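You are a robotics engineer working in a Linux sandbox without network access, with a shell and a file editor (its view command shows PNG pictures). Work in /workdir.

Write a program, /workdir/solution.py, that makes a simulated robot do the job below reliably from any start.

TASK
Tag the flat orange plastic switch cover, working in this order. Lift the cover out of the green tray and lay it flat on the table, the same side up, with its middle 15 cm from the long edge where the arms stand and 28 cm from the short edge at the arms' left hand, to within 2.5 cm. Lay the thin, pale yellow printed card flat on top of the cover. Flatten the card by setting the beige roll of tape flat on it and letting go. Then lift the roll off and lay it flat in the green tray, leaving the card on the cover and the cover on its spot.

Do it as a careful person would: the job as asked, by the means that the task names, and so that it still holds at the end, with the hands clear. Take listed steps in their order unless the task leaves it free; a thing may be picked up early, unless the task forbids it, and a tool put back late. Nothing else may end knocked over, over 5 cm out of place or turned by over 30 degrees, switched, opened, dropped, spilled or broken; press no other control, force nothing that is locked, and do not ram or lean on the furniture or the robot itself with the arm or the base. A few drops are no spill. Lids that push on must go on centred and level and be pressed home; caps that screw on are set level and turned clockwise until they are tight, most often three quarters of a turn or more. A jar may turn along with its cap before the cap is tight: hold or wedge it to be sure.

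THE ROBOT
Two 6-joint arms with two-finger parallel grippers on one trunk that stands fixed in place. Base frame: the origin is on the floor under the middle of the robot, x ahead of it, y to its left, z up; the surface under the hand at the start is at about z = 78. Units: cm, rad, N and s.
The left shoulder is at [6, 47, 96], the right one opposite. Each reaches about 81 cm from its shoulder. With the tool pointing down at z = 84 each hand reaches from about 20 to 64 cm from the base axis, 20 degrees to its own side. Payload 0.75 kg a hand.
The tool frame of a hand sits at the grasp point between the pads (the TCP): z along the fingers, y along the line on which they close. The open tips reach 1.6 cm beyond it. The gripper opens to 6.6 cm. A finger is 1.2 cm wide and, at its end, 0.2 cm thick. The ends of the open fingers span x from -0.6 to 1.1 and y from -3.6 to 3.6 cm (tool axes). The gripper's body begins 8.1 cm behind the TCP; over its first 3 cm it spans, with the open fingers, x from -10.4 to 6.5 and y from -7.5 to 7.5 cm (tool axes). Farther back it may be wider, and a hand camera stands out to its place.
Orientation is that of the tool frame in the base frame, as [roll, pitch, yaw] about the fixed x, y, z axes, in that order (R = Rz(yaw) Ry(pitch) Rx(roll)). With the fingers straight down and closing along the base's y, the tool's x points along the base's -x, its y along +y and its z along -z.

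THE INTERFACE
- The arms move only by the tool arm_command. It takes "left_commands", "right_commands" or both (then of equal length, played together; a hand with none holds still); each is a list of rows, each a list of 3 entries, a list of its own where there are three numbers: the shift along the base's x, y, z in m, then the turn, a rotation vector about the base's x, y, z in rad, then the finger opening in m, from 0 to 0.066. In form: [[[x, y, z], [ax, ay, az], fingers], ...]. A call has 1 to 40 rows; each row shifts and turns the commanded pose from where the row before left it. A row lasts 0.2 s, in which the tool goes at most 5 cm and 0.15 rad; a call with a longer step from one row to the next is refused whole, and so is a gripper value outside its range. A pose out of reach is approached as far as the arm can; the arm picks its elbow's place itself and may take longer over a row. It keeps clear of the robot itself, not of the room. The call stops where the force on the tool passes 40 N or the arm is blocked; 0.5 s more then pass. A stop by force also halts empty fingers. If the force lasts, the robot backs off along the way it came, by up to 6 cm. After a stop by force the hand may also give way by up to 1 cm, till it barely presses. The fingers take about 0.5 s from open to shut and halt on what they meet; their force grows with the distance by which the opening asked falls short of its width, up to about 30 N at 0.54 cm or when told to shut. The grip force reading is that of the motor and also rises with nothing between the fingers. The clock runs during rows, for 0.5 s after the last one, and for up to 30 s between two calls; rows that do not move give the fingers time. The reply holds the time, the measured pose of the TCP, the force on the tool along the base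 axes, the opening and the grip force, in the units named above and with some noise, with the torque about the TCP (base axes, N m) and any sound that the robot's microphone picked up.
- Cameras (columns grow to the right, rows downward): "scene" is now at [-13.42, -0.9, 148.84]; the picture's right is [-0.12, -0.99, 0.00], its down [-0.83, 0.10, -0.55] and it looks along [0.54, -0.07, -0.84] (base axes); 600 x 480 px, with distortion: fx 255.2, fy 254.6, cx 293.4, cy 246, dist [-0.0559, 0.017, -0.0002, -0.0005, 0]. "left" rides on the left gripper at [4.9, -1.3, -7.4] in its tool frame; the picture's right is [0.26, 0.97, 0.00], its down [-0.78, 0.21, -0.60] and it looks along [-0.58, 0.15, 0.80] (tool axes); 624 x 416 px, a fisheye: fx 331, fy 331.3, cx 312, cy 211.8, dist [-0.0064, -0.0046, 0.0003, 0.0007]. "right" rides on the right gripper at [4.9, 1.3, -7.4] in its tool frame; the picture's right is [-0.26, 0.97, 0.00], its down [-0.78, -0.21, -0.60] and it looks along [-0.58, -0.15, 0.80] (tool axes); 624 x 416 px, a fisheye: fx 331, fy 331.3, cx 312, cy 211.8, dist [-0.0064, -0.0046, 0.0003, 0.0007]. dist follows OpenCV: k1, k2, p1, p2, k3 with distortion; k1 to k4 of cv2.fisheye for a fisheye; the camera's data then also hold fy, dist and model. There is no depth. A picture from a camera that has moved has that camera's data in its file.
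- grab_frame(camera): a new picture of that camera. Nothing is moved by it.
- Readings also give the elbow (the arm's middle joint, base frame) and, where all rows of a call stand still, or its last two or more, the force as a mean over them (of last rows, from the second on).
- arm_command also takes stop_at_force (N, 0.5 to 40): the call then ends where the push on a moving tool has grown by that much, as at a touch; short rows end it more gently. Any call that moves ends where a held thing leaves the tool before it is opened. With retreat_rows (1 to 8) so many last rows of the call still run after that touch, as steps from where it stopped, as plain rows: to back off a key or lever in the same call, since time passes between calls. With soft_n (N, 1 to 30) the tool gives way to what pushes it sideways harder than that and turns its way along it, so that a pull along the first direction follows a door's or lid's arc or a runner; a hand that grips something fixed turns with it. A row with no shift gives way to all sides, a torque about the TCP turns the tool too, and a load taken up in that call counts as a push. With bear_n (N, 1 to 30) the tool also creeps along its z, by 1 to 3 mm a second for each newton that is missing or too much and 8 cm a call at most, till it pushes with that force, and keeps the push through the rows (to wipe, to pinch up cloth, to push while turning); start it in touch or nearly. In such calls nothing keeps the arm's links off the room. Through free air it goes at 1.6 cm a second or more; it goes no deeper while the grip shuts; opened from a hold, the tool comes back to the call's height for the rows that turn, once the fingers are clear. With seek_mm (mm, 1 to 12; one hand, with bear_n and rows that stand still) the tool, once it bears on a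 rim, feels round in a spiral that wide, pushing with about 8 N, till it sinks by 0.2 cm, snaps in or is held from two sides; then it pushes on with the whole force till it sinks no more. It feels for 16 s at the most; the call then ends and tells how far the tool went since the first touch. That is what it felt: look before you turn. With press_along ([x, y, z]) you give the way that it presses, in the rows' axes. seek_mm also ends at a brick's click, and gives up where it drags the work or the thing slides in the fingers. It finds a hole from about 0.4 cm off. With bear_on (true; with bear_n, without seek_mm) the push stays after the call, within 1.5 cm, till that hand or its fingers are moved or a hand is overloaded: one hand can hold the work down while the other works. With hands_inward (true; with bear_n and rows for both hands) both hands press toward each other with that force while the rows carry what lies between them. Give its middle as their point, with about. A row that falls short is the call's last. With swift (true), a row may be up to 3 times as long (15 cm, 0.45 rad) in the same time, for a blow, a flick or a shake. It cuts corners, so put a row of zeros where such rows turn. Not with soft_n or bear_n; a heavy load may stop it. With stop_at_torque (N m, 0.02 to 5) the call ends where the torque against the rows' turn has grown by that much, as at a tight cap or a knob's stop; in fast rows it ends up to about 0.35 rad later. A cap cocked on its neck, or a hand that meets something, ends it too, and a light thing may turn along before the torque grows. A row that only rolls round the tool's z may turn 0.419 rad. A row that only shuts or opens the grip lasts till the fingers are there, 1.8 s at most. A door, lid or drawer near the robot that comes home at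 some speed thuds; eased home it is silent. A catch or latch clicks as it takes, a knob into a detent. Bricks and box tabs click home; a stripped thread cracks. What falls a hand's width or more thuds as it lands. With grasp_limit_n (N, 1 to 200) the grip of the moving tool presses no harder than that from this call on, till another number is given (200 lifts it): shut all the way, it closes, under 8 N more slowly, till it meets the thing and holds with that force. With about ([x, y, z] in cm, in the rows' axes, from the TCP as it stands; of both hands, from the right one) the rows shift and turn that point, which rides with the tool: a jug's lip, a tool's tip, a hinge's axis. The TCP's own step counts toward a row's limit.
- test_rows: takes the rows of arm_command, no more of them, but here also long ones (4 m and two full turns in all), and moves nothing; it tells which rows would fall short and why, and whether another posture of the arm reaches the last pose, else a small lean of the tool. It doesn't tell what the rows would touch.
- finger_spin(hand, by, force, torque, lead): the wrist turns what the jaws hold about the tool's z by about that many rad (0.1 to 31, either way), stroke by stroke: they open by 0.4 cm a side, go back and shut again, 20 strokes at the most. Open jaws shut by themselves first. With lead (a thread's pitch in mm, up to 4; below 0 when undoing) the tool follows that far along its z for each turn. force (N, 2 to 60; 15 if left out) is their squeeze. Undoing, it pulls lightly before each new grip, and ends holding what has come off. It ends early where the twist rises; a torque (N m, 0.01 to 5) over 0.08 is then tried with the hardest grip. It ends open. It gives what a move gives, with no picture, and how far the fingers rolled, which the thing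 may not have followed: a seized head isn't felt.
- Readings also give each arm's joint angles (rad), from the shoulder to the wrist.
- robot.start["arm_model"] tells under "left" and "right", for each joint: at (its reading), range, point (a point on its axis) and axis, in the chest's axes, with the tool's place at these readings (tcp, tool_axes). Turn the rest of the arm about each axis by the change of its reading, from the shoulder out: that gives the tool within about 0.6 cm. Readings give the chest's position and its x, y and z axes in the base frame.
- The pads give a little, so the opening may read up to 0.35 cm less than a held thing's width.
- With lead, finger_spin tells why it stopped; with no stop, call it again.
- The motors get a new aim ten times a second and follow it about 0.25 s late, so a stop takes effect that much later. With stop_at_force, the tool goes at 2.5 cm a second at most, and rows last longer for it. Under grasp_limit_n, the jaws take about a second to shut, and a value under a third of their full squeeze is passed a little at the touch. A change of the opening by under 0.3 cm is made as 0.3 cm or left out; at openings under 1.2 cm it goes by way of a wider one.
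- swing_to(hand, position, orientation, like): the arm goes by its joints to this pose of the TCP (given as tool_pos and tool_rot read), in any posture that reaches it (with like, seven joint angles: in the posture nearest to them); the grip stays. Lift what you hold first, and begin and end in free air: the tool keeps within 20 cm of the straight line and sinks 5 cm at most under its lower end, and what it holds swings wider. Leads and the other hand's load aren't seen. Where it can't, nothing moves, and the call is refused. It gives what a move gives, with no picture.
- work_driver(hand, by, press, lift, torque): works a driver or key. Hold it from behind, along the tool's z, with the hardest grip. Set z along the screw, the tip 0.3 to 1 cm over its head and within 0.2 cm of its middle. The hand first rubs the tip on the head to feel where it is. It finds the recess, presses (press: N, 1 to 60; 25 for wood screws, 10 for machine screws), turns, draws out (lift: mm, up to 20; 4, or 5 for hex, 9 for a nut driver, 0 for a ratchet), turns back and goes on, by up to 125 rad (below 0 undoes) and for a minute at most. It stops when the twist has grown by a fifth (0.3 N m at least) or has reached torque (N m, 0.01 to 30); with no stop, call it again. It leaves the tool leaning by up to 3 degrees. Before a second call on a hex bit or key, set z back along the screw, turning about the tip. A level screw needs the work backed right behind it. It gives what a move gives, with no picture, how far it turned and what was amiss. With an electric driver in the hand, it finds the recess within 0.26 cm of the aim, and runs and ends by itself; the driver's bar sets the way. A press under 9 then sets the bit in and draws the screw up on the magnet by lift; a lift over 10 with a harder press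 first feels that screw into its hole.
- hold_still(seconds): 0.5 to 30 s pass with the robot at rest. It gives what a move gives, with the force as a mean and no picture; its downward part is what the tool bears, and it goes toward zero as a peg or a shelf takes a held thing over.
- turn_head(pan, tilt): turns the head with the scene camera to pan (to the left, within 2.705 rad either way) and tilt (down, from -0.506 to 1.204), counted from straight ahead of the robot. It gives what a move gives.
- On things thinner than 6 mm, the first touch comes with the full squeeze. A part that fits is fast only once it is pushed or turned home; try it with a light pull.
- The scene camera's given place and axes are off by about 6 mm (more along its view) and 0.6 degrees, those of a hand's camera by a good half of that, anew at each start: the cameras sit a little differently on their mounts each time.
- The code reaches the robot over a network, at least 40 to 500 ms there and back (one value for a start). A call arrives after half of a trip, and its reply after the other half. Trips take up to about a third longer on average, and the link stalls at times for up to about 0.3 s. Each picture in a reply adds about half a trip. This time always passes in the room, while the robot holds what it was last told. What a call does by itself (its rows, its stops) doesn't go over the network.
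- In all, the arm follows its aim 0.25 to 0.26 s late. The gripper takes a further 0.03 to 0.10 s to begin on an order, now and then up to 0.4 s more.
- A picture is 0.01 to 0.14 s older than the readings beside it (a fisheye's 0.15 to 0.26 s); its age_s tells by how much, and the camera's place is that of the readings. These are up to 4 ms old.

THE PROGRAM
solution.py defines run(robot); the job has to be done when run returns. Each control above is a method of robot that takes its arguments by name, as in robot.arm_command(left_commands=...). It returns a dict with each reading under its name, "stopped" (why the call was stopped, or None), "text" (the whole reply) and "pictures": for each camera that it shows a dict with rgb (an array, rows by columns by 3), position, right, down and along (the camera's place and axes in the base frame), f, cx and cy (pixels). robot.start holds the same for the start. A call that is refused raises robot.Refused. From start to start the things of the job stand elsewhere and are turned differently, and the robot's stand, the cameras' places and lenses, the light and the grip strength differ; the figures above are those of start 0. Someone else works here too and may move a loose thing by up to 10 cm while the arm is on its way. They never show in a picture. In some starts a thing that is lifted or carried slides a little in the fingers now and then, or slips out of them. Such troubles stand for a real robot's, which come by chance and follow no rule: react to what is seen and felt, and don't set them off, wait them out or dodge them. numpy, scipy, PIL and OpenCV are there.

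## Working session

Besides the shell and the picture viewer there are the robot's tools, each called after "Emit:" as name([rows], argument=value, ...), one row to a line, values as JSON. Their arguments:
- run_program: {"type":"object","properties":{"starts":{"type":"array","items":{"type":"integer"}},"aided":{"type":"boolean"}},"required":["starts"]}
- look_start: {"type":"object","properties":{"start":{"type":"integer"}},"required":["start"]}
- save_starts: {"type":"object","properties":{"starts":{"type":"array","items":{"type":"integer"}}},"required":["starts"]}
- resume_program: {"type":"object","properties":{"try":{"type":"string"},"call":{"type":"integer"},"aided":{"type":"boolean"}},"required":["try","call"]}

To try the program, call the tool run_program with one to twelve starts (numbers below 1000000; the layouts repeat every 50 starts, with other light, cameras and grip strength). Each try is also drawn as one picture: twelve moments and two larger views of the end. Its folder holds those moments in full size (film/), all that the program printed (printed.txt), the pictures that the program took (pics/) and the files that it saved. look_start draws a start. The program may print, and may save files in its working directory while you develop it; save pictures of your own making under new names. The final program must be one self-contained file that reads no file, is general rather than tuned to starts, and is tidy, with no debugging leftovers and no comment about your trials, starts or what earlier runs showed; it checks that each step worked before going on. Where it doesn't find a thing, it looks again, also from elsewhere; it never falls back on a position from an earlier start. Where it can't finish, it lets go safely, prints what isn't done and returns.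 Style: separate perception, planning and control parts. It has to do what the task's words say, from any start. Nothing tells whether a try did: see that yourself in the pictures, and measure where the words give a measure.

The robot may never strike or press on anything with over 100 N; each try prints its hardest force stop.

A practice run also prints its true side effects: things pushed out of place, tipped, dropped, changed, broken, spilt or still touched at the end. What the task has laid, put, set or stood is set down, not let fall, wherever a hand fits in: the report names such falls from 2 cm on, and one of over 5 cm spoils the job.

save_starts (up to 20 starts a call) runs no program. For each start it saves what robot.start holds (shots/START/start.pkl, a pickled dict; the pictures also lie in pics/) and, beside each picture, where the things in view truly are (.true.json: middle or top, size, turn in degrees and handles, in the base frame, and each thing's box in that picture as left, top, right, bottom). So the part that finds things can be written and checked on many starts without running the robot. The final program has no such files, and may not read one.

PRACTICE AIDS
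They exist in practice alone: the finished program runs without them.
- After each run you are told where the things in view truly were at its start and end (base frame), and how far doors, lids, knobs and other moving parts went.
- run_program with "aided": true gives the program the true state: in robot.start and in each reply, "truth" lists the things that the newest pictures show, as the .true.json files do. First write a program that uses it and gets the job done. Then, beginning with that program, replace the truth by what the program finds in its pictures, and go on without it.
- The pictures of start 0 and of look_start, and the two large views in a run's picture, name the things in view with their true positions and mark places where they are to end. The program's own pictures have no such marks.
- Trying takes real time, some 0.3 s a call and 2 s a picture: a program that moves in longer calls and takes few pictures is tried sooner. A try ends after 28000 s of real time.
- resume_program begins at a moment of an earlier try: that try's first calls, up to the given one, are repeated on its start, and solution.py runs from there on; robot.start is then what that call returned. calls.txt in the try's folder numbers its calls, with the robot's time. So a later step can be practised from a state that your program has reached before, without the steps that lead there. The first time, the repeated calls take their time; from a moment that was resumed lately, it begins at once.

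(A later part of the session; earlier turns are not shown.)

```bash
cd /workdir; sed -n 118,215p src/10_view.py; cat src/20*; cat src/25*
```

```text
    depth = np.maximum(rays @ middle, 0.05)
    order = cv2.convexHull((flat * ((1.0 + depth) / depth)[:, None] * 1000).astype(np.float32), returnPoints=False)
    return rays[order[:, 0]]


def cone_gap(view, points, rays):
    """By how many pixels the rays pass outside (+) or inside (-) the outline of a convex set of points."""
    outline = cone(view, points)
    return view.focal * (rays @ unit(np.cross(np.roll(outline, -1, axis=0), outline)).T).max(axis=1)


def outline_pixels(view, points, count=120):
    """Evenly spaced pixels on the outline of a convex set of points."""
    outline = cone(view, points)
    outline = np.vstack([outline, outline[:1]])
    run = np.r_[0.0, np.cumsum(np.linalg.norm(np.diff(outline, axis=0), axis=1))]
    stations = np.linspace(0.0, run[-1], count, endpoint=False)
    return view.project(view.camera.position + np.column_stack([np.interp(stations, run, c) for c in outline.T]))


def finger_corners(opening, side, back=-2.0):
    """Corners of one wedge-shaped finger (side is +1 or -1) in the tool frame, from its tip to z = back."""
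    share = (TIP - back) / 3.6
    tip = [[x, side * opening / 2, TIP] for x in FINGER_X]
    root = [[x + share * dx, side * (opening / 2 + share * dy), back]
            for x, dx in zip(FINGER_X, (-1.22, 0.58)) for dy in (0.32, 2.07)]
    return np.array(tip + root)


def silhouette(view, points):
    """The pixels that a convex set of points covers."""
    outline = np.round(outline_pixels(view, points)).astype(np.int32)
    return cv2.fillPoly(np.zeros(view.hidden.shape, np.uint8), [outline], 1) > 0


def hide_fingers(view, tool, opening):
    for side in (-1, 1):
        view.hide(silhouette(view, tool.place(finger_corners(opening, side, back=-4.5))))


def camera_offset(view, tool, opening):
    """How far a hand's camera sits from its given place (tool axes), judged by the open fingertips; or None."""
    fingers = [tool.place(finger_corners(opening, side)) for side in (-1, 1)]
    value = view.logs.max(axis=2)

    def tip_outlines(offset):
        for corners in fingers:
            corners = corners - tool.axes @ offset
            pixels = outline_pixels(view, corners, 160)
            near = np.linalg.norm(pixels - view.project(corners[:2].mean(axis=0)), axis=1) < 55
            yield corners, pixels[near], outward(pixels, 1)[near]

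    def contrast(pixels, normals, depth):
        return np.clip(view.sample(value, pixels + depth * normals) - view.sample(value, pixels - depth * normals),
                       -0.5, 0.5)

    shifts = np.array(list(product(np.arange(-44.0, 45.0, 2.0), repeat=2)))
    edges = []
    for _, pixels, normals in tip_outlines(np.zeros(3)):
        scores = sum(contrast(pixels + shifts[:, None], normals, depth).mean(axis=1) for depth in (2.5, 5.0))
        edges.append(pixels + shifts[np.argmax(scores)])
    offset = np.zeros(3)
    for _ in range(4):
        rays = [view.rays(edge) for edge in edges]
        offset = least_squares(lambda o: np.concatenate([cone_gap(view, corners - tool.axes @ o, r)
                                                         for corners, r in zip(fingers, rays)] + [o / 0.3]),
                               offset, loss="soft_l1", x_scale=0.1).x
        outlines = list(tip_outlines(offset))
        edges = [p + edge_shift(view, p, n)[:, None] * n for _, p, n in outlines]
    agreed = [np.mean((np.abs(edge_shift(view, p, n)) < 1.0) & (contrast(p[None], n, 2.5)[0] > 0.2))
              for _, p, n in outlines]
    return offset if min(agreed) > 0.7 else None


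@dataclass
class Sighting:
    """A thing's fitted pose, the share of its outline in view, how much of that matched, and how odd the pose is."""
    pose: Pose
    visible: float
    matched: float
    oddness: float

    @property
    def merit(self):
        return self.visible * self.matched ** 3 - 0.02 * self.oddness ** 2


@dataclass
class Expectation:
    """Where a thing should show, and by how much it may be off: sideways, in height, and in tilt about a pivot."""
    pose: Pose
    sideways: float
    height: float = 0.01
    tilt: float = 0.001
    pivot: np.ndarray = None


def fit_pose(view, outlines, start, expected):
# ======================================================================================================
# Planning
# ======================================================================================================

class Kinematics:
    """An arm with a base turn, shoulder, elbow and a three-joint wrist, built from the robot's own model."""

    def __init__(self, start, side):
        model = start["arm_model"][side]
        points = np.array(model["point"], float)
        self.shoulder = points[1] + start["chest position"]
        self.signs = np.array([1.0, 0, 0, 1, 0, 1]) * (np.sign(model["axis"][0][2]) - 1) + 1
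        self.upper = np.linalg.norm(points[3] - points[1])
        self.fore = np.linalg.norm(points[5] - points[3])
        self.hand = np.linalg.norm(model["tcp"] - points[5])
        self.crank = np.arccos((points[3] - points[1])[2] / self.upper) - model["at"][1]
        self.limits = np.delete(np.array(model["range"], float), 2, axis=0)

    def chain(self, joints):
        """Elbow, wrist and tool pose."""
        q = joints * self.signs
        elbow = self.shoulder + self.upper * (about_z(q[0]) @ about_y(q[1] + self.crank))[:, 2]
        forearm = about_z(q[0]) @ about_y(q[1] + q[2])
        wrist = elbow + self.fore * forearm[:, 2]
        axes = forearm @ about_z(q[3]) @ about_y(q[4]) @ about_z(q[5])
        return elbow, wrist, Pose(wrist + self.hand * axes[:, 2], axes)

    def forward(self, joints):
        return self.chain(joints)[2]

    def posture(self, pose, wrist):
        """The joint angles that give a tool pose with the elbow up and the wrist bent down (+1) or up (-1); or None."""
        reach = pose.position - self.hand * pose.axes[:, 2] - self.shoulder
        distance = np.linalg.norm(reach)
        cosine = (distance ** 2 - self.upper ** 2 - self.fore ** 2) / (2 * self.upper * self.fore)
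        if abs(cosine) > 1.0:
            return None
        bend, base = np.arccos(cosine), np.arctan2(reach[1], reach[0])
        lean = np.arccos(reach[2] / distance) - np.arctan2(self.fore * np.sin(bend), self.upper + self.fore * cosine)
        m = wrist * (about_z(base) @ about_y(lean + bend)).T @ pose.axes
        joints = self.signs * [base, lean - self.crank, bend + self.crank, np.arctan2(m[1, 2], m[0, 2]),
                               wrist * np.arccos(np.clip(wrist * m[2, 2], -1, 1)), np.arctan2(m[2, 1], -m[2, 0])]
        return joints if np.all((joints > self.limits[:, 0]) & (joints < self.limits[:, 1])) else None

    def room(self, joints):
        """How far the joints are from their ends, from a stretched elbow and from a straight wrist (weighted rad)."""
        ends = np.minimum(joints - self.limits[:, 0], self.limits[:, 1] - joints) * [1, 1, 1, 0.3, 0.5, 0.3]
        return min(ends.min(), 0.5 * (joints[2] - 0.7), 0.5 * (abs(joints[4]) - 0.2))


def tool_axes(azimuth, tilt, roll=0.0):
    """A tool that points down, leans by tilt with its tips toward azimuth, and is rolled about its own axis.

    With no roll the fingers close level and the hand's camera is on the lower side.
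    """
    return about_z(azimuth) @ about_y(np.pi - tilt) @ about_z(roll)


def at_finger(point, axes, back=0.0):
    """The tool pose that puts the spot between the fingers, so far back from their tips, at a point."""
    return Pose(np.asarray(point, float) - axes @ [np.mean(FINGER_X), 0.0, TIP - back], axes)


def at_height(pose, z):
    return pose.raised(z - pose.position[2])


def viewpoint(axes, point, distance=10.0):
    """The tool pose from which the hand's camera has a good view of a point."""
    return Pose(point - axes @ [-2.5, 0.0, distance], axes)


HAND_PARTS = (box_points((-2.5, 2.5), (-7.5, 7.5), (-9.5, -7.5)),       # the fingers' rail
              box_points((-10.8, -6.0), (-2.3, 2.3), (-13.5, -9.8)),    # the bracket
              box_points((3.5, 6.5), (-2.6, 2.6), (-9.5, -7.0)),        # the camera
              box_points((-2.6, 2.6), (-2.6, 2.6), (-22.0, -11.0)))     # the motor and the wrist
HAND_BODY = np.vstack(HAND_PARTS)
WRIST_DOWN, WRIST_UP = 1, -1
CARD_OVERLAP = 1.7              # how far the fingers reach onto the card
CARD_INSIDE = 1.3               # how far the card's middle stays inside the table's edge, at the least
CARD_RELEASE = 1.8              # how high over the cover the card's near edge is when the fingers open
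RUN_UP = 1.2                    # how far from the card's edge a nudge begins
CARD_OVERHANG = 3.4             # how far the card should stand out over that edge


def hand_points(opening):
    """Points on the hand (tool frame), and the gap that each needs, which grows away from the fingertips."""
    fingers = [finger_corners(opening, side, back)[2:] for side in (-1, 1) for back in (0.4, -0.8, -2.0, -4.0)]
    tips = [finger_corners(opening, side)[:2] for side in (-1, 1)]
    points = np.vstack(tips + fingers + [HAND_BODY])
    return points, 0.1 + 0.08 * np.minimum(np.hypot(points[:, 0], points[:, 2] - TIP), 15.0)


class Surroundings:
    """What a hand and its load have to keep clear of. Things that aren't being worked on get a wider berth."""

    def __init__(self, scene, without=(), close=()):
        self.things = [(shape, pose, 0.0 if shape in close or shape is TRAY else 0.7)
                       for shape, pose in scene.poses.items() if shape not in without]
        self.things += [(CLUTTER, scene.clutter, 0.0)] if TRAY in scene.poses else []
        self.table = scene.table

    def from_things(self, points):
        gaps = [shape.distance(pose.local(points)) - berth for shape, pose, berth in self.things]
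        return np.min(gaps + [np.full(len(points), 99.0)], axis=0)

    def from_all(self, points):
        return np.minimum(self.from_things(points), TABLE.distance(self.table.local(points)))


@dataclass
class Choice:
    """One way to do something, with its cost."""
    cost: float
    pose: Pose = None
    then: object = None


def cheapest(choices):
    return min(choices, key=lambda choice: choice.cost, default=Choice(np.inf))


class ArmPlanner:
    """Judges tool poses and finds paths for one arm. All poses are true ones; the bias turns them into readings."""

    def __init__(self, start, side):
        self.side = side
        self.model = Kinematics(start, side)
        self.bias = Bias(np.eye(3), 0.0)
        self.shunned = []       # tool axes with which a step has just failed
        self.hands = {}

    def posture(self, pose, wrist=WRIST_DOWN):
        return self.model.posture(self.bias.reading(pose), wrist)

    def gaps(self, pose, opening, around):
        if opening not in self.hands:
            self.hands[opening] = hand_points(opening)
        points, needed = self.hands[opening]
        return around.from_all(pose.place(points)) - needed

    def cost(self, pose, opening, around, wrist=WRIST_DOWN):
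        """How awkward a tool pose is; infinite where it's out of reach or the hand would touch something."""
        joints = self.posture(pose, wrist)
        if joints is None or self.model.room(joints) < 0.0:
            return np.inf
        gaps = self.gaps(pose, opening, around)
        if gaps.min() < 0.0:
            return np.inf
        return (5.0 * np.exp(-self.model.room(joints) / 0.06) + 3.0 * np.exp(-gaps[12:].min() / 0.6)
                + 2.0 * np.exp(-gaps[-len(HAND_BODY):].min() / 1.2) + 0.1 * abs(joints[5]) + 0.1 * abs(joints[3])
                + sum(1.0 for axes in self.shunned if np.trace(axes.T @ pose.axes) > 1.0 + 2.0 * np.cos(0.25)))

    def swing(self, start, goal, opening, around):
        """A path of joint angles between two postures, arched as far as needed to keep the hand clear."""
        shares = np.linspace(0.0, 1.0, 21)[:, None]
        best, best_gap = None, -np.inf
        for arch in (0.0, 0.08, 0.16, 0.25, 0.35, 0.5):
            path = start + shares * (goal - start)
            path[:, 1] -= arch * np.minimum(1.0, 5.0 * np.minimum(shares, 1.0 - shares))[:, 0]
            gaps = [self.gaps(self.bias.true(self.model.forward(joints)), opening, around).min() for joints in path]
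            gap = min(gaps[1:-1]) - min(gaps[0] - 0.3, gaps[-1] - 0.3, 3.0)
            if gap > best_gap:
                best, best_gap = path, gap
            if gap >= 0.0:
                break
        return best

    def carry(self, start, goal, load, around, clearance, wrist=WRIST_DOWN):
        """Tool poses from above start to above goal that keep the hand and its load (points) low but clear; or None."""
        count = 2 + int(max(flat_distance(start.position, goal.position) / 2.0,
                            np.linalg.norm(turn_vector(goal.axes @ start.axes.T)) / 0.1))
        poses = [start.toward(goal, share) for share in np.linspace(0.0, 1.0, count)]
        levels = np.arange(goal.position[2], TABLE_Z + 26.0, 0.5)

        def clear(pose, gap):
            return around.from_all(pose.place(load)).min() > gap and self.gaps(pose, 3.0, around).min() > 0.5 * gap

        for gap in (clearance, 0.5 * clearance):
            heights = [next((z for z in levels if clear(at_height(pose, z), gap)), levels[-1]) for pose in poses]
            path = [at_height(pose, z) for pose, z in zip(poses, maximum_filter1d(heights, 3))]
            postures = [self.posture(pose, wrist) for pose in path]
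            if all(joints is not None for joints in postures) and np.abs(np.diff(postures, axis=0)).max() < 0.7:
                return path
        return None

    def descent(self, pose, load, around):
        """How far the hand can sink until it or its load (points) is about to touch something."""
        for depth in np.arange(0.0, 30.0, 0.5):
            lower = pose.raised(-depth - 0.5)
            if around.from_all(lower.place(load)).min() < 0.8 or self.gaps(lower, 3.0, around).min() < 0.2:
                return depth
        return 0.0


def grips(shape):
    """Ways to hold the cover (across its width) or the roll (by its wall): cost and tool pose in the thing's frame."""
    for tilt, roll in product(np.radians([0, 10, 20, 28, 35, 42]), (0.0, np.pi)):
        axes, cost = tool_axes(0.0, tilt, roll), 6.0 * tilt ** 3
        if shape is COVER:
            yield Choice(cost, at_finger([0.0, 0.0, 1.15], axes, back=0.7))
        else:
            for side in (-1, 1):
                wall = side * (ROLL.width + ROLL.hollow.width) / 4
                yield Choice(cost, at_finger([0.0, wall, ROLL.height - 2.0], axes, back=1.6))


def grip_opening(shape):
    return FULL_OPENING if shape is COVER else 4.4


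def same_poses(shape, pose):
    """The poses in which a thing looks as it does in the given one."""
    return [pose @ Pose.flat(0, 0, 0, yaw) for yaw in np.arange(0.0, 2 * np.pi, np.pi / (12 if shape.round else 1))]


def pick_choices(planner, scene, shape, grip):
    around = Surroundings(scene, without=[COVER] if shape is COVER else [CARD], close=[shape, COVER])
    opening = grip_opening(shape)
    for pose in same_poses(shape, scene.poses[shape]):
        tool = pose @ grip
        waypoints = (tool.raised(8.0), viewpoint(tool.axes, scene.top(shape)))
        if all(planner.posture(waypoint) is not None for waypoint in waypoints):
            yield Choice(planner.cost(tool, opening, around), pose)


def place_choices(planner, scene, shape, grip, position, yaw=None):
    """The poses in which a thing held by a grip can be set down at a position; a given yaw is preferred."""
    support = scene.support(shape, position)[0]
    around = Surroundings(scene, without=[shape, CARD] if support is COVER else [shape], close=[support])
    for turned in np.arange(0.0, 2 * np.pi, np.pi / 12):
        pose = Pose.flat(*position, turned)
        gap = around.from_things(pose.place(shape.skeleton) + 0.3 * UP).min() if support is TABLE else 9.0
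        if gap > 0.3:
            yield Choice(planner.cost(pose @ grip, grip_opening(shape), around) + 3.0 * np.exp(-gap)
                         + (0.0 if yaw is None else 1.5 * np.sin(turned - yaw) ** 2), pose)


@dataclass
class Leg:
    """One arm takes a thing by a grip and sets it down at a position."""
    side: str
    grip: Pose
    pick: Pose
    place: Pose


def plan_leg(planner, scene, shape, position, yaw=None):
    """The cheapest way for one arm to bring a thing to a position."""
    best = Choice(np.inf)
    for grip in sorted(grips(shape), key=lambda choice: choice.cost):
        if grip.cost >= best.cost:
            break
        picks = [c for c in pick_choices(planner, scene, shape, grip.pose) if c.cost < np.inf]
        places = picks and [c for c in place_choices(planner, scene, shape, grip.pose, position, yaw) if c.cost < np.inf]
        for pick, place in product(picks, places):
            turned = wrap(place.pose.yaw - pick.pose.yaw)
            cost = grip.cost + pick.cost + place.cost + 0.3 * abs(turned)
            if cost < best.cost and abs(turned) < 2.0:
                wrists = [planner.posture(choice.pose @ grip.pose)[3:] for choice in (pick, place)]
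                if np.abs(wrists[1] - wrists[0]).max() < 2.8:
                    best = Choice(cost, then=Leg(planner.side, grip.pose, pick.pose, place.pose))
    return best


def landing(planner, around, shape, held, leg, position):
    """The tool pose that sets a held thing down at a position, as level as the arm can."""
    place = Pose(position, leg.place.axes)
    for share in (0.0, 0.5, 1.0):
        axes = (place @ held.inverse()).toward(place @ leg.grip, share).axes
        tool = Pose(position - axes @ held.position, axes)
        tool = tool.raised(position[2] - (tool @ held).place(shape.corners)[:, 2].min())
        if planner.cost(tool, grip_opening(shape), around) < np.inf:
            break
    return tool


def plan_transfer(planners, scene, shape, position, yaw=None):
    """The first leg of the cheapest way to bring a thing to a position, if need be by way of the other arm."""
    best = cheapest(plan_leg(planner, scene, shape, position, yaw) for planner in planners)
    relay_cost = 7.0
    giver, taker = sorted(planners, key=lambda p: flat_distance(p.model.shoulder, scene.poses[shape].position))
    for inward, y in product((8.0, 15.0), (0.0, -5.0, 5.0, -10.0, 10.0)):
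        relay = np.array([scene.corner.position[0] + inward, y, TABLE_Z])
        if best.cost < relay_cost + 2.0 or scene.support(shape, relay)[0] is not TABLE:
            continue
        first = plan_leg(giver, scene, shape, relay)
        if first.cost + relay_cost < best.cost:
            later = scene.with_pose(shape, first.then.place)
            cost = first.cost + relay_cost + plan_leg(taker, later, shape, position, yaw).cost
            best = min(best, Choice(cost, then=first.then), key=lambda choice: choice.cost)
    return best.then
```

```bash
cd /workdir; cat src/27*; cat src/30*
```

```text
def tipped(pose, pivot, azimuth, angle):
    """A pose turned about a level axis through a pivot, so that what pointed toward azimuth dips by an angle."""
    swing = turn(angle * heading(azimuth + np.pi / 2))
    return Pose(pivot + swing @ (pose.position - pivot), swing @ pose.axes)


def azimuth_of(tool):
    return float(np.arctan2(tool.axes[1, 2], tool.axes[0, 2]))


def card_grips(card, azimuth):
    """Tool poses (in the card's frame) that hold the card by its faces with a level hand pointing toward azimuth."""
    forward = heading(azimuth - card.yaw)
    axes = tool_axes(azimuth - card.yaw, np.pi / 2, -np.pi / 2)
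    for aside in np.arange(-5.0, 5.1, 1.0):
        line = aside * axes[:, 0] + np.arange(-8.0, 0.0, 0.05)[:, None] * forward
        on_card = line[CARD.side_distance(line) < 0.0]
        if len(on_card):
            depth = -CARD.side_distance(on_card[0] + CARD_OVERLAP * forward)
            if depth > 0.9:
                yield Choice(0.05 * aside ** 2 + 1.5 * (CARD_OVERLAP - depth), at_finger(on_card[0], axes, CARD_OVERLAP))


def under_card(held, opening):
    """The pose of a hand that has opened this wide with its lower finger where it was in the held pose."""
    return held.shifted(-held.axes[:, 1] * opening / 2)


def near_edge(tool):
    """Where the edge of a held card crosses the fingers."""
    return tool.place([np.mean(FINGER_X), 0.0, TIP - CARD_OVERLAP])


@dataclass
class Pinch:
    """The open hand around the card's overhang, the shut hand with the card's far end on the table, and the grip."""
    opened: Pose
    shut: Pose
    grip: Pose
    dip: float


def pinch_choices(planner, scene, azimuths, dips=np.radians([8, 14, 20])):
    """For each azimuth, the cheapest way to take the overhanging card by its faces."""
    card = scene.poses[CARD]
    around = Surroundings(scene, without=[CARD])
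    for azimuth in azimuths:
        choices = []
        for grip in card_grips(card, azimuth):
            level = card @ grip.pose
            room = scene.corner.local(level.place([[x, 0.0, TIP] for x in FINGER_X]))[:, 1].min()
            length = np.max((card.place(CARD.corners) - near_edge(level)) @ heading(azimuth))
            for dip in dips if room > 0.4 else ():
                dipped = tipped(level, near_edge(level), azimuth, dip)
                opened = under_card(dipped, FULL_OPENING).raised(-1.2)
                shut = opened.raised(max(0.0, length * np.sin(dip) - 2.2))
                cost = (grip.cost + 8.0 * dip ** 2 + 0.1 * length + 2.0 * np.exp(-room / 0.5)
                        + planner.cost(opened, FULL_OPENING, around, WRIST_UP))
                if cost < np.inf:
                    choices.append(Choice(cost, then=Pinch(opened, shut, grip.pose, dip)))
        if choices:
            yield cheapest(choices)


@dataclass
class Laying:
    """The card's final pose, and how the hand tips it: about which point, toward which azimuth and by how much."""
    card: Pose
    grip: Pose
    pivot: np.ndarray
    azimuth: float
    dip: float

    def viewpoint(self):
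        """The tool pose from which the hand's camera sees the whole cover below the held card."""
        axes = self.tool().axes
        return Pose(self.card.position - axes @ [-0.5, 6.5, 10.5], axes)

    def tool(self, height=CARD.length, opening=None):
        """The tool pose when the card's near edge is so high over the cover; it levers shut fingers a little apart."""
        level = self.card @ self.grip
        reach = (self.pivot - near_edge(level)) @ heading(self.azimuth)
        tilt = min(self.dip, np.arcsin(min(1.0, height / reach)))
        edge = near_edge(tipped(level, self.pivot, self.azimuth, tilt))
        dipped = tipped(level, near_edge(level), self.azimuth, self.dip)
        opening = CARD_OVERLAP * np.sin(self.dip - tilt) if opening is None else opening
        return under_card(dipped.shifted(edge - near_edge(level)), opening)


def plan_laying(planner, scene, grip, azimuths=np.radians(np.arange(-150, 61, 7.5))):
    """The cheapest way to lay the held card on the cover: far end first, with the lower finger ending beside it."""
    cover = scene.poses[COVER]
    top = cover.place(COVER.rim(COVER.height))
    around = Surroundings(scene, without=[CARD], close=[COVER])
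    others = Surroundings(scene, without=[CARD, COVER])
    choices = []
    for azimuth in azimuths:
        centred = Pose.flat(*top.mean(axis=0), azimuth - azimuth_of(grip))
        for offset in np.arange(0.0, 2.1, 0.25):
            card = centred.shifted(-offset * heading(azimuth))
            if COVER.side_distance(cover.local((card @ grip).place([[x, 0.0, TIP] for x in FINGER_X]))).min() > 0.2:
                break
        corners = card.place(CARD.corners)
        shared = cv2.intersectConvexConvex(*(c[:, :2].astype(np.float32) for c in (corners, top)))[1][:, 0]
        pivot = np.r_[shared[np.argmax(shared @ heading(azimuth)[:2])], top[0, 2]]
        beyond = np.max((corners - pivot) @ heading(azimuth))
        for dip in np.radians([27, 32, 38]):
            if beyond * np.sin(dip) > COVER.height - 0.2 or others.from_things(card.place(CARD.skeleton)).min() < -0.3:
                continue
            laying = Laying(card, grip, pivot, azimuth, dip)
            lowered = laying.tool(0.0, FULL_OPENING)
            poses = ((laying.viewpoint(), 0.0), (laying.tool(), 0.0), (laying.tool(CARD_RELEASE), 0.0),
                     (lowered, FULL_OPENING), (lowered.shifted(-2 * heading(azimuth)), FULL_OPENING))
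            cost = max(planner.cost(pose, opening, around, WRIST_UP) for pose, opening in poses)
            choices.append(Choice(cost + 5.0 * dip ** 2 + 0.7 * offset + 0.5 * beyond
                                  + 3.0 * np.sin(card.yaw - cover.yaw) ** 2, then=laying))
    return cheapest(choices)


def plan_pinch(planner, scene, azimuths=np.radians(np.arange(-110, -19, 7.5))):
    """The cheapest way to take the overhanging card, counting what laying it down will then cost."""
    best = Choice(np.inf)
    for pinch in sorted(pinch_choices(planner, scene, azimuths), key=lambda choice: choice.cost):
        cost = pinch.cost + plan_laying(planner, scene, pinch.then.grip).cost
        best = min(best, Choice(cost, then=pinch.then), key=lambda choice: choice.cost)
    return best


def overhang_goal(scene):
    """The y (in the corner's frame) at which the card's middle should lie to be taken."""
    card = scene.corner.inverse() @ scene.poses[CARD]
    reach = card.place(CARD.corners)[:, 1].max() - card.position[1]
    return min(-CARD_INSIDE, CARD_OVERHANG - reach)


@dataclass
class Stroke:
    """One arm's shut fingertips, with these tool axes, start at a point (from the card's middle) and go by a shift."""
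    side: str
    axes: np.ndarray
    point: np.ndarray
    shift: np.ndarray


def finger_choices(planner, point):
    """Tool axes with which to work at a point with the shut fingertips, after a look at it."""
    toward = point - planner.model.shoulder
    for aside, tilt, roll in product((0.0, -0.5, 0.5), np.radians([10, 22, 34, 46]), np.radians([0, -45, -90, 45, 90])):
        axes = tool_axes(np.arctan2(toward[1], toward[0]) + aside, tilt, roll)
        if planner.posture(viewpoint(axes, point)) is not None:
            yield Choice(4.0 * tilt ** 3 + 0.5 * abs(aside), then=axes)


def plan_slide(planners, scene, point, shift):
    """The cheapest way to press on the card at a point (from its middle) and slide it by a shift."""
    around = Surroundings(scene, without=[CARD], close=[COVER])
    start = scene.poses[CARD].position + point
    choices = []
    for planner in planners:
        for hand in finger_choices(planner, start):
            tool = at_finger(start + 0.8 * UP, hand.then)
            cost = max(planner.cost(tool.shifted(share * shift), 0.0, around) for share in (0.0, 0.5, 1.0))
            choices.append(Choice(0.5 * (hand.cost + cost), then=Stroke(planner.side, hand.then, point, shift)))
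    return cheapest(choices)


def nudge(planner, scene, axes):
    """The stroke with given tool axes that pushes the card by its edge toward the cover's middle, and its cost."""
    card = scene.poses[CARD]
    missing = (scene.poses[COVER].position - card.position) * [1.0, 1.0, 0.0]
    forward = unit(missing)
    around = Surroundings(scene, without=[CARD], close=[COVER])
    tool = at_finger([*card.position[:2], TABLE_Z + 0.9], axes)
    finger = tool.place(np.vstack([finger_corners(0.0, side, back=0.6) for side in (-1, 1)]))
    back = next(b for b in np.arange(0.0, 12.0, 0.1)
                if CARD.side_distance(card.levelled().local(finger - b * forward)).min() > 0.0) + RUN_UP
    costs = [planner.cost(tool.shifted((run - back) * forward), 0.0, around)
             for run in np.arange(0.0, RUN_UP + min(np.linalg.norm(missing), 4.0), 0.25)]
    free = int(np.argmax(np.r_[costs, np.inf] == np.inf))
    if 0.25 * free < RUN_UP + 0.6:
        return Choice(np.inf)
    cost = costs[0] + 0.25 * (len(costs) - free) + 2.0 * abs(axes[:, 1] @ forward) - 2.0 * axes[:, 2] @ forward
    return Choice(cost, then=Stroke(planner.side, axes, tool.place([np.mean(FINGER_X), 0.0, TIP]) - back * forward
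                                    - card.position, 0.25 * (free - 1) * forward))


def plan_nudge(planners, scene):
    choices = []
    for planner in planners:
        for hand in finger_choices(planner, scene.poses[CARD].position):
            stroke = nudge(planner, scene, hand.then)
            choices.append(Choice(hand.cost + stroke.cost, then=stroke.then))
    return cheapest(choices)


def plan_drag(planners, scene):
    """The next straight stroke that slides the card toward a place at the left edge where the left hand can take it."""
    card = scene.poses[CARD]
    start = scene.corner.local(card.position)
    around = Surroundings(scene, without=[CARD])
    present_gap = around.from_things(card.place(CARD.skeleton)).min()
    inward = scene.corner.axes @ [-1.0, -1.5, 0.0]      # pressing here keeps the fingers over the table

    def passable(a, b):
        shifts = (np.linspace(a, b, 12) - start) @ scene.corner.axes.T
        points = (card.place(CARD.skeleton) + shifts[:, None]).reshape(-1, 3)
        return around.from_things(points).min() > min(0.5, present_gap - 0.1)

    best = Choice(np.inf)
    for x in sorted({start[0], *np.arange(10.0, 40.0, 4.0)}, key=lambda x: abs(x - start[0])):
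        goal = np.array([x, overhang_goal(scene), start[2]])
        detours = [start + [dx, dy, 0.0] for dy in (0.0, 5.0, -5.0) for dx in (x - start[0] + np.array([0, 6, -6]))]
        via = next((v for v in [goal] + detours if passable(start, v) and passable(v, goal)), None)
        if via is None or flat_distance(start, via) < 0.4:
            continue
        cost = 0.15 * (flat_distance(start, via) + flat_distance(via, goal)) + (0.0 if via is goal else 3.0)
        if cost + 7.0 > best.cost:
            continue
        later = scene.with_pose(CARD, card.shifted(scene.corner.axes @ (goal - start)))
        cost += plan_pinch(planners[0], later, np.radians([-90, -75, -60, -45, -30])).cost
        if cost < best.cost:
            stroke = plan_slide(planners, scene, inward, scene.corner.axes @ (via - start))
            best = cheapest([best, Choice(cost + stroke.cost, then=stroke.then)])
    return best


def plan_clearing(planners, scene):
    """A free place for the roll, away from the card, from its way to the left edge and from the cover's spot."""
    others = Surroundings(scene, without=[ROLL])

    def room(position):
        gap = others.from_things(position + ROLL.skeleton + 0.3 * UP).min()
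        return min(gap + 6.0, flat_distance(position, scene.spot) - 5.0, flat_distance(position, scene.poses[ROLL].position))

    places = [scene.corner.place([x, y, 0.0]) for x, y in product((7.0, 28.0, 34.0), np.arange(-7.0, -50.0, -7.0))]
    return next((position for position in sorted(places, key=room, reverse=True)[:8]
                 if room(position) > 7.0 and plan_transfer(planners, scene, ROLL, position) is not None), None)



# ======================================================================================================
# Control
# ======================================================================================================

BACKLASH = np.array([0.001, 0.019, 0.007, 0.002, 0.004, 0.002])     # by how much each joint trails its command
PARKED = np.array([-0.05, -0.35, 1.75, 0.0, 1.3, 0.0])
STRETCHED = {wrist: np.array([-0.05, -0.15, 1.75, 0.0, 0.4 * wrist, 0.0]) for wrist in (WRIST_DOWN, WRIST_UP)}
PRESS = {"bear_n": 2.5, "press_along": [0.0, 0.0, -1.0]}


class Setback(Exception):
    """A step didn't go as planned."""


class Blocked(Setback):
    """No way to do a step was found."""


class Arm:
    """Moves one arm in closed loop and takes pictures with its camera."""

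    def __init__(self, robot, side):
        self.robot, self.side = robot, side
        self.planner = ArmPlanner(robot.start, side)
        self.model = self.planner.model
        self.reply = robot.start
        self.opening = FULL_OPENING
        self.slack = np.zeros(6)        # on which side of its play each joint rests, from -1 to 1
        self.mount = camera_offset(View(robot.start["pictures"][side]), self.reading, self.width)

    @property
    def reading(self):
        return Pose(np.array(self.reply[f"{self.side}_tool_pos"], float),
                    Rotation.from_euler("xyz", self.reply[f"{self.side}_tool_rot"]).as_matrix())

    @property
    def pose(self):
        return self.planner.bias.true(self.reading)

    @property
    def joints(self):
        return np.delete(np.array(self.reply[f"{self.side}_joint angles"], float), 2)

    @property
    def wrist(self):
        return WRIST_DOWN if self.joints[4] > 0 else WRIST_UP

    @property
    def width(self):
        return float(self.reply[f"{self.side}_gripper_width"])

    def view(self, load=None):
        """A picture from the hand, with the fingers and a load (points in the tool frame) marked as hidden."""
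        picture = self.robot.grab_frame(camera=self.side)["pictures"][self.side]
        if self.mount is None and self.width > FULL_OPENING - 0.2:
            self.mount = camera_offset(View(picture), self.reading, self.width)
        view = View(picture, 0.0 if self.mount is None else self.reading.axes @ self.mount)
        hide_fingers(view, self.reading, self.width)
        if load is not None:
            view.hide(silhouette(view, self.reading.place(load)), margin=7)
        return view

    def send(self, rows, **options):
        """Plays rows of shift (cm), turn and opening (cm). Tells whether they ran to their end."""
        rows = [[(np.asarray(shift, float) / 100).tolist(), np.asarray(swing, float).tolist(),
                 float(np.clip(opening / 100, 0.0, 0.066))] for shift, swing, opening in rows]
        for first in range(0, len(rows), 40):
            self.reply = self.robot.arm_command(**{f"{self.side}_commands": rows[first:first + 40]}, **options)
            if self.reply["stopped"]:
                return False
        return True

    def rest(self, rows=1):
        return [(np.zeros(3), np.zeros(3), self.opening)] * rows

    def grip(self, opening):
        self.opening = opening
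        self.send(self.rest(3))

    def limit_grip(self, force):
        self.send(self.rest(2), grasp_limit_n=force)

    def follow(self, path, speed=2.0, openings=None, **options):
        """Goes through joint angles at a speed (cm a row), aiming ahead of each joint by its backlash."""
        path = np.vstack([self.joints, path])
        openings = np.full(len(path), self.opening) if openings is None else np.r_[openings[0], openings]
        slacks = [self.slack]
        for step in np.diff(path, axis=0):
            slacks.append(np.clip(slacks[-1] + step / 0.004, -1.0, 1.0))
        aims = path + BACKLASH * slacks
        poses = [self.model.forward(aim) for aim in aims]
        efforts = [max(np.linalg.norm(b.position - a.position) / speed,
                       np.linalg.norm(turn_vector(b.axes @ a.axes.T)) / 0.12, abs(change) / 0.8, 1e-6)
                   for a, b, change in zip(poses, poses[1:], np.diff(openings))]
        run = np.r_[0.0, np.cumsum(efforts)]
        stations = np.linspace(0.0, run[-1], 1 + int(np.ceil(run[-1])))
        table = np.column_stack([np.interp(stations, run, column) for column in np.c_[aims, openings].T])
        poses = [self.model.forward(row[:6]) for row in table]
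        self.opening = float(openings[-1])
        finished = self.send([(b.position - a.position, turn_vector(b.axes @ a.axes.T), opening)
                              for a, b, opening in zip(poses, poses[1:], table[1:, 6])] + self.rest(), **options)
        measured = np.clip((aims[-1] - self.joints) / BACKLASH, -1.0, 1.0)
        self.slack = np.where(np.abs(self.joints - path[0]) > 0.05, slacks[-1], measured)
        if not finished:
            raise Setback(f"the {self.side} arm was stopped: {self.reply['stopped']}")

    def glide(self, *poses, speed=2.0, openings=None):
        """Goes in straight lines through tool poses, with the given opening reached at each."""
        openings = [self.opening] * len(poses) if openings is None else openings
        path, widths = [], []
        for a, b, before, after in zip((self.pose, *poses), poses, (self.opening, *openings), openings):
            length = max(np.linalg.norm(b.position - a.position), 15.0 * np.linalg.norm(turn_vector(b.axes @ a.axes.T)))
            for share in np.linspace(0.0, 1.0, 2 + int(length / 0.4))[1:]:
                path.append(self.planner.posture(a.toward(b, share), self.wrist))
                widths.append(before + share * (after - before))
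        if any(joints is None for joints in path):
            raise Setback(f"a place is out of the {self.side} arm's reach")
        self.follow(path, speed, widths)

    def settle(self, goal, tolerance=0.3, across=0.3, speed=2.0):
        """Goes to a pose and corrects until it's within a tolerance, and within another along the closing line."""
        for _ in range(6):
            self.glide(goal, speed=speed)
            error = goal.local(self.pose.position)
            if np.linalg.norm(error) < tolerance and abs(error[1]) < across:
                break

    def rise(self, height):
        """Goes up, drawing the hand in toward the shoulder where the arm would otherwise be too short."""
        inward = unit((self.model.shoulder - self.pose.position) * [1.0, 1.0, 0.0])
        goals = [self.pose.raised(height).shifted(share * height * inward) for share in (0.0, 0.2, 0.5, 1.0)]
        self.glide(next((goal for goal in goals if self.planner.posture(goal, self.wrist) is not None), goals[0]))

    def swing(self, joints, around):
        self.follow(self.planner.swing(self.joints, joints, self.opening, around)[1:], speed=4.0)

    def park(self, around):
        parked = PARKED if self.wrist == WRIST_DOWN else STRETCHED[WRIST_UP]
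        if np.abs(self.joints - parked).max() > 0.2:
            self.swing(parked, around)

    def bend_wrist(self, wrist, around):
        """Takes the wrist through its straight posture, high up where there's room."""
        for _ in range(3):
            if wrist == self.wrist:
                return
            self.swing(STRETCHED[-wrist], around)
            goal = self.model.forward(STRETCHED[wrist])
            try:
                self.reply = self.robot.swing_to(hand=self.side, position=goal.position.tolist(),
                                                 orientation=Rotation.from_matrix(goal.axes).as_euler("xyz").tolist(),
                                                 like=np.insert(STRETCHED[wrist], 2, 0.0).tolist())
            except self.robot.Refused:
                self.follow([STRETCHED[wrist]])
        if wrist != self.wrist:
            raise Setback(f"the {self.side} wrist can't be bent the other way")

    def swing_to(self, pose, around, wrist=WRIST_DOWN):
        """Goes by the joints to a pose."""
        if np.linalg.norm(turn_vector(pose.axes @ self.pose.axes.T)) > 0.5:
            self.planner.bias = Bias(np.eye(3), 0.0)
        joints = self.planner.posture(pose, wrist)
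        if joints is None:
            raise Setback(f"a place is out of the {self.side} arm's reach")
        self.bend_wrist(wrist, around)
        self.swing(joints, around)

    def touch_down(self):
        """Sinks until the hand bears lightly on something."""
        for rows in (10, 5, 5, 5, 5):
            before = self.pose.position[2]
            self.send(self.rest(rows), **PRESS)
            self.slack[1] = 1.0
            if before - self.pose.position[2] < 0.15:
                return

    def rub(self, shift):
        """Moves the fingertips by a level shift while they bear on what's under them, and ends without side strain."""
        start, asked = self.pose.position, np.zeros(3)
        for share in (0.9, 0.8, 0.8, 0.8, 0.8):
            missing = (start + shift - self.pose.position) * [1.0, 1.0, 0.0]
            if np.linalg.norm(missing) < 0.25:
                break
            count = 1 + int(np.linalg.norm(missing) / 0.5)
            self.send([(share * missing / count, np.zeros(3), self.opening)] * count + self.rest(), **PRESS)
            asked += share * missing
        strain = (start + asked - self.pose.position) * [1.0, 1.0, 0.0]
        count = 1 + int(np.linalg.norm(strain))
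        self.send([(-strain / count, np.zeros(3), self.opening)] * count)
```

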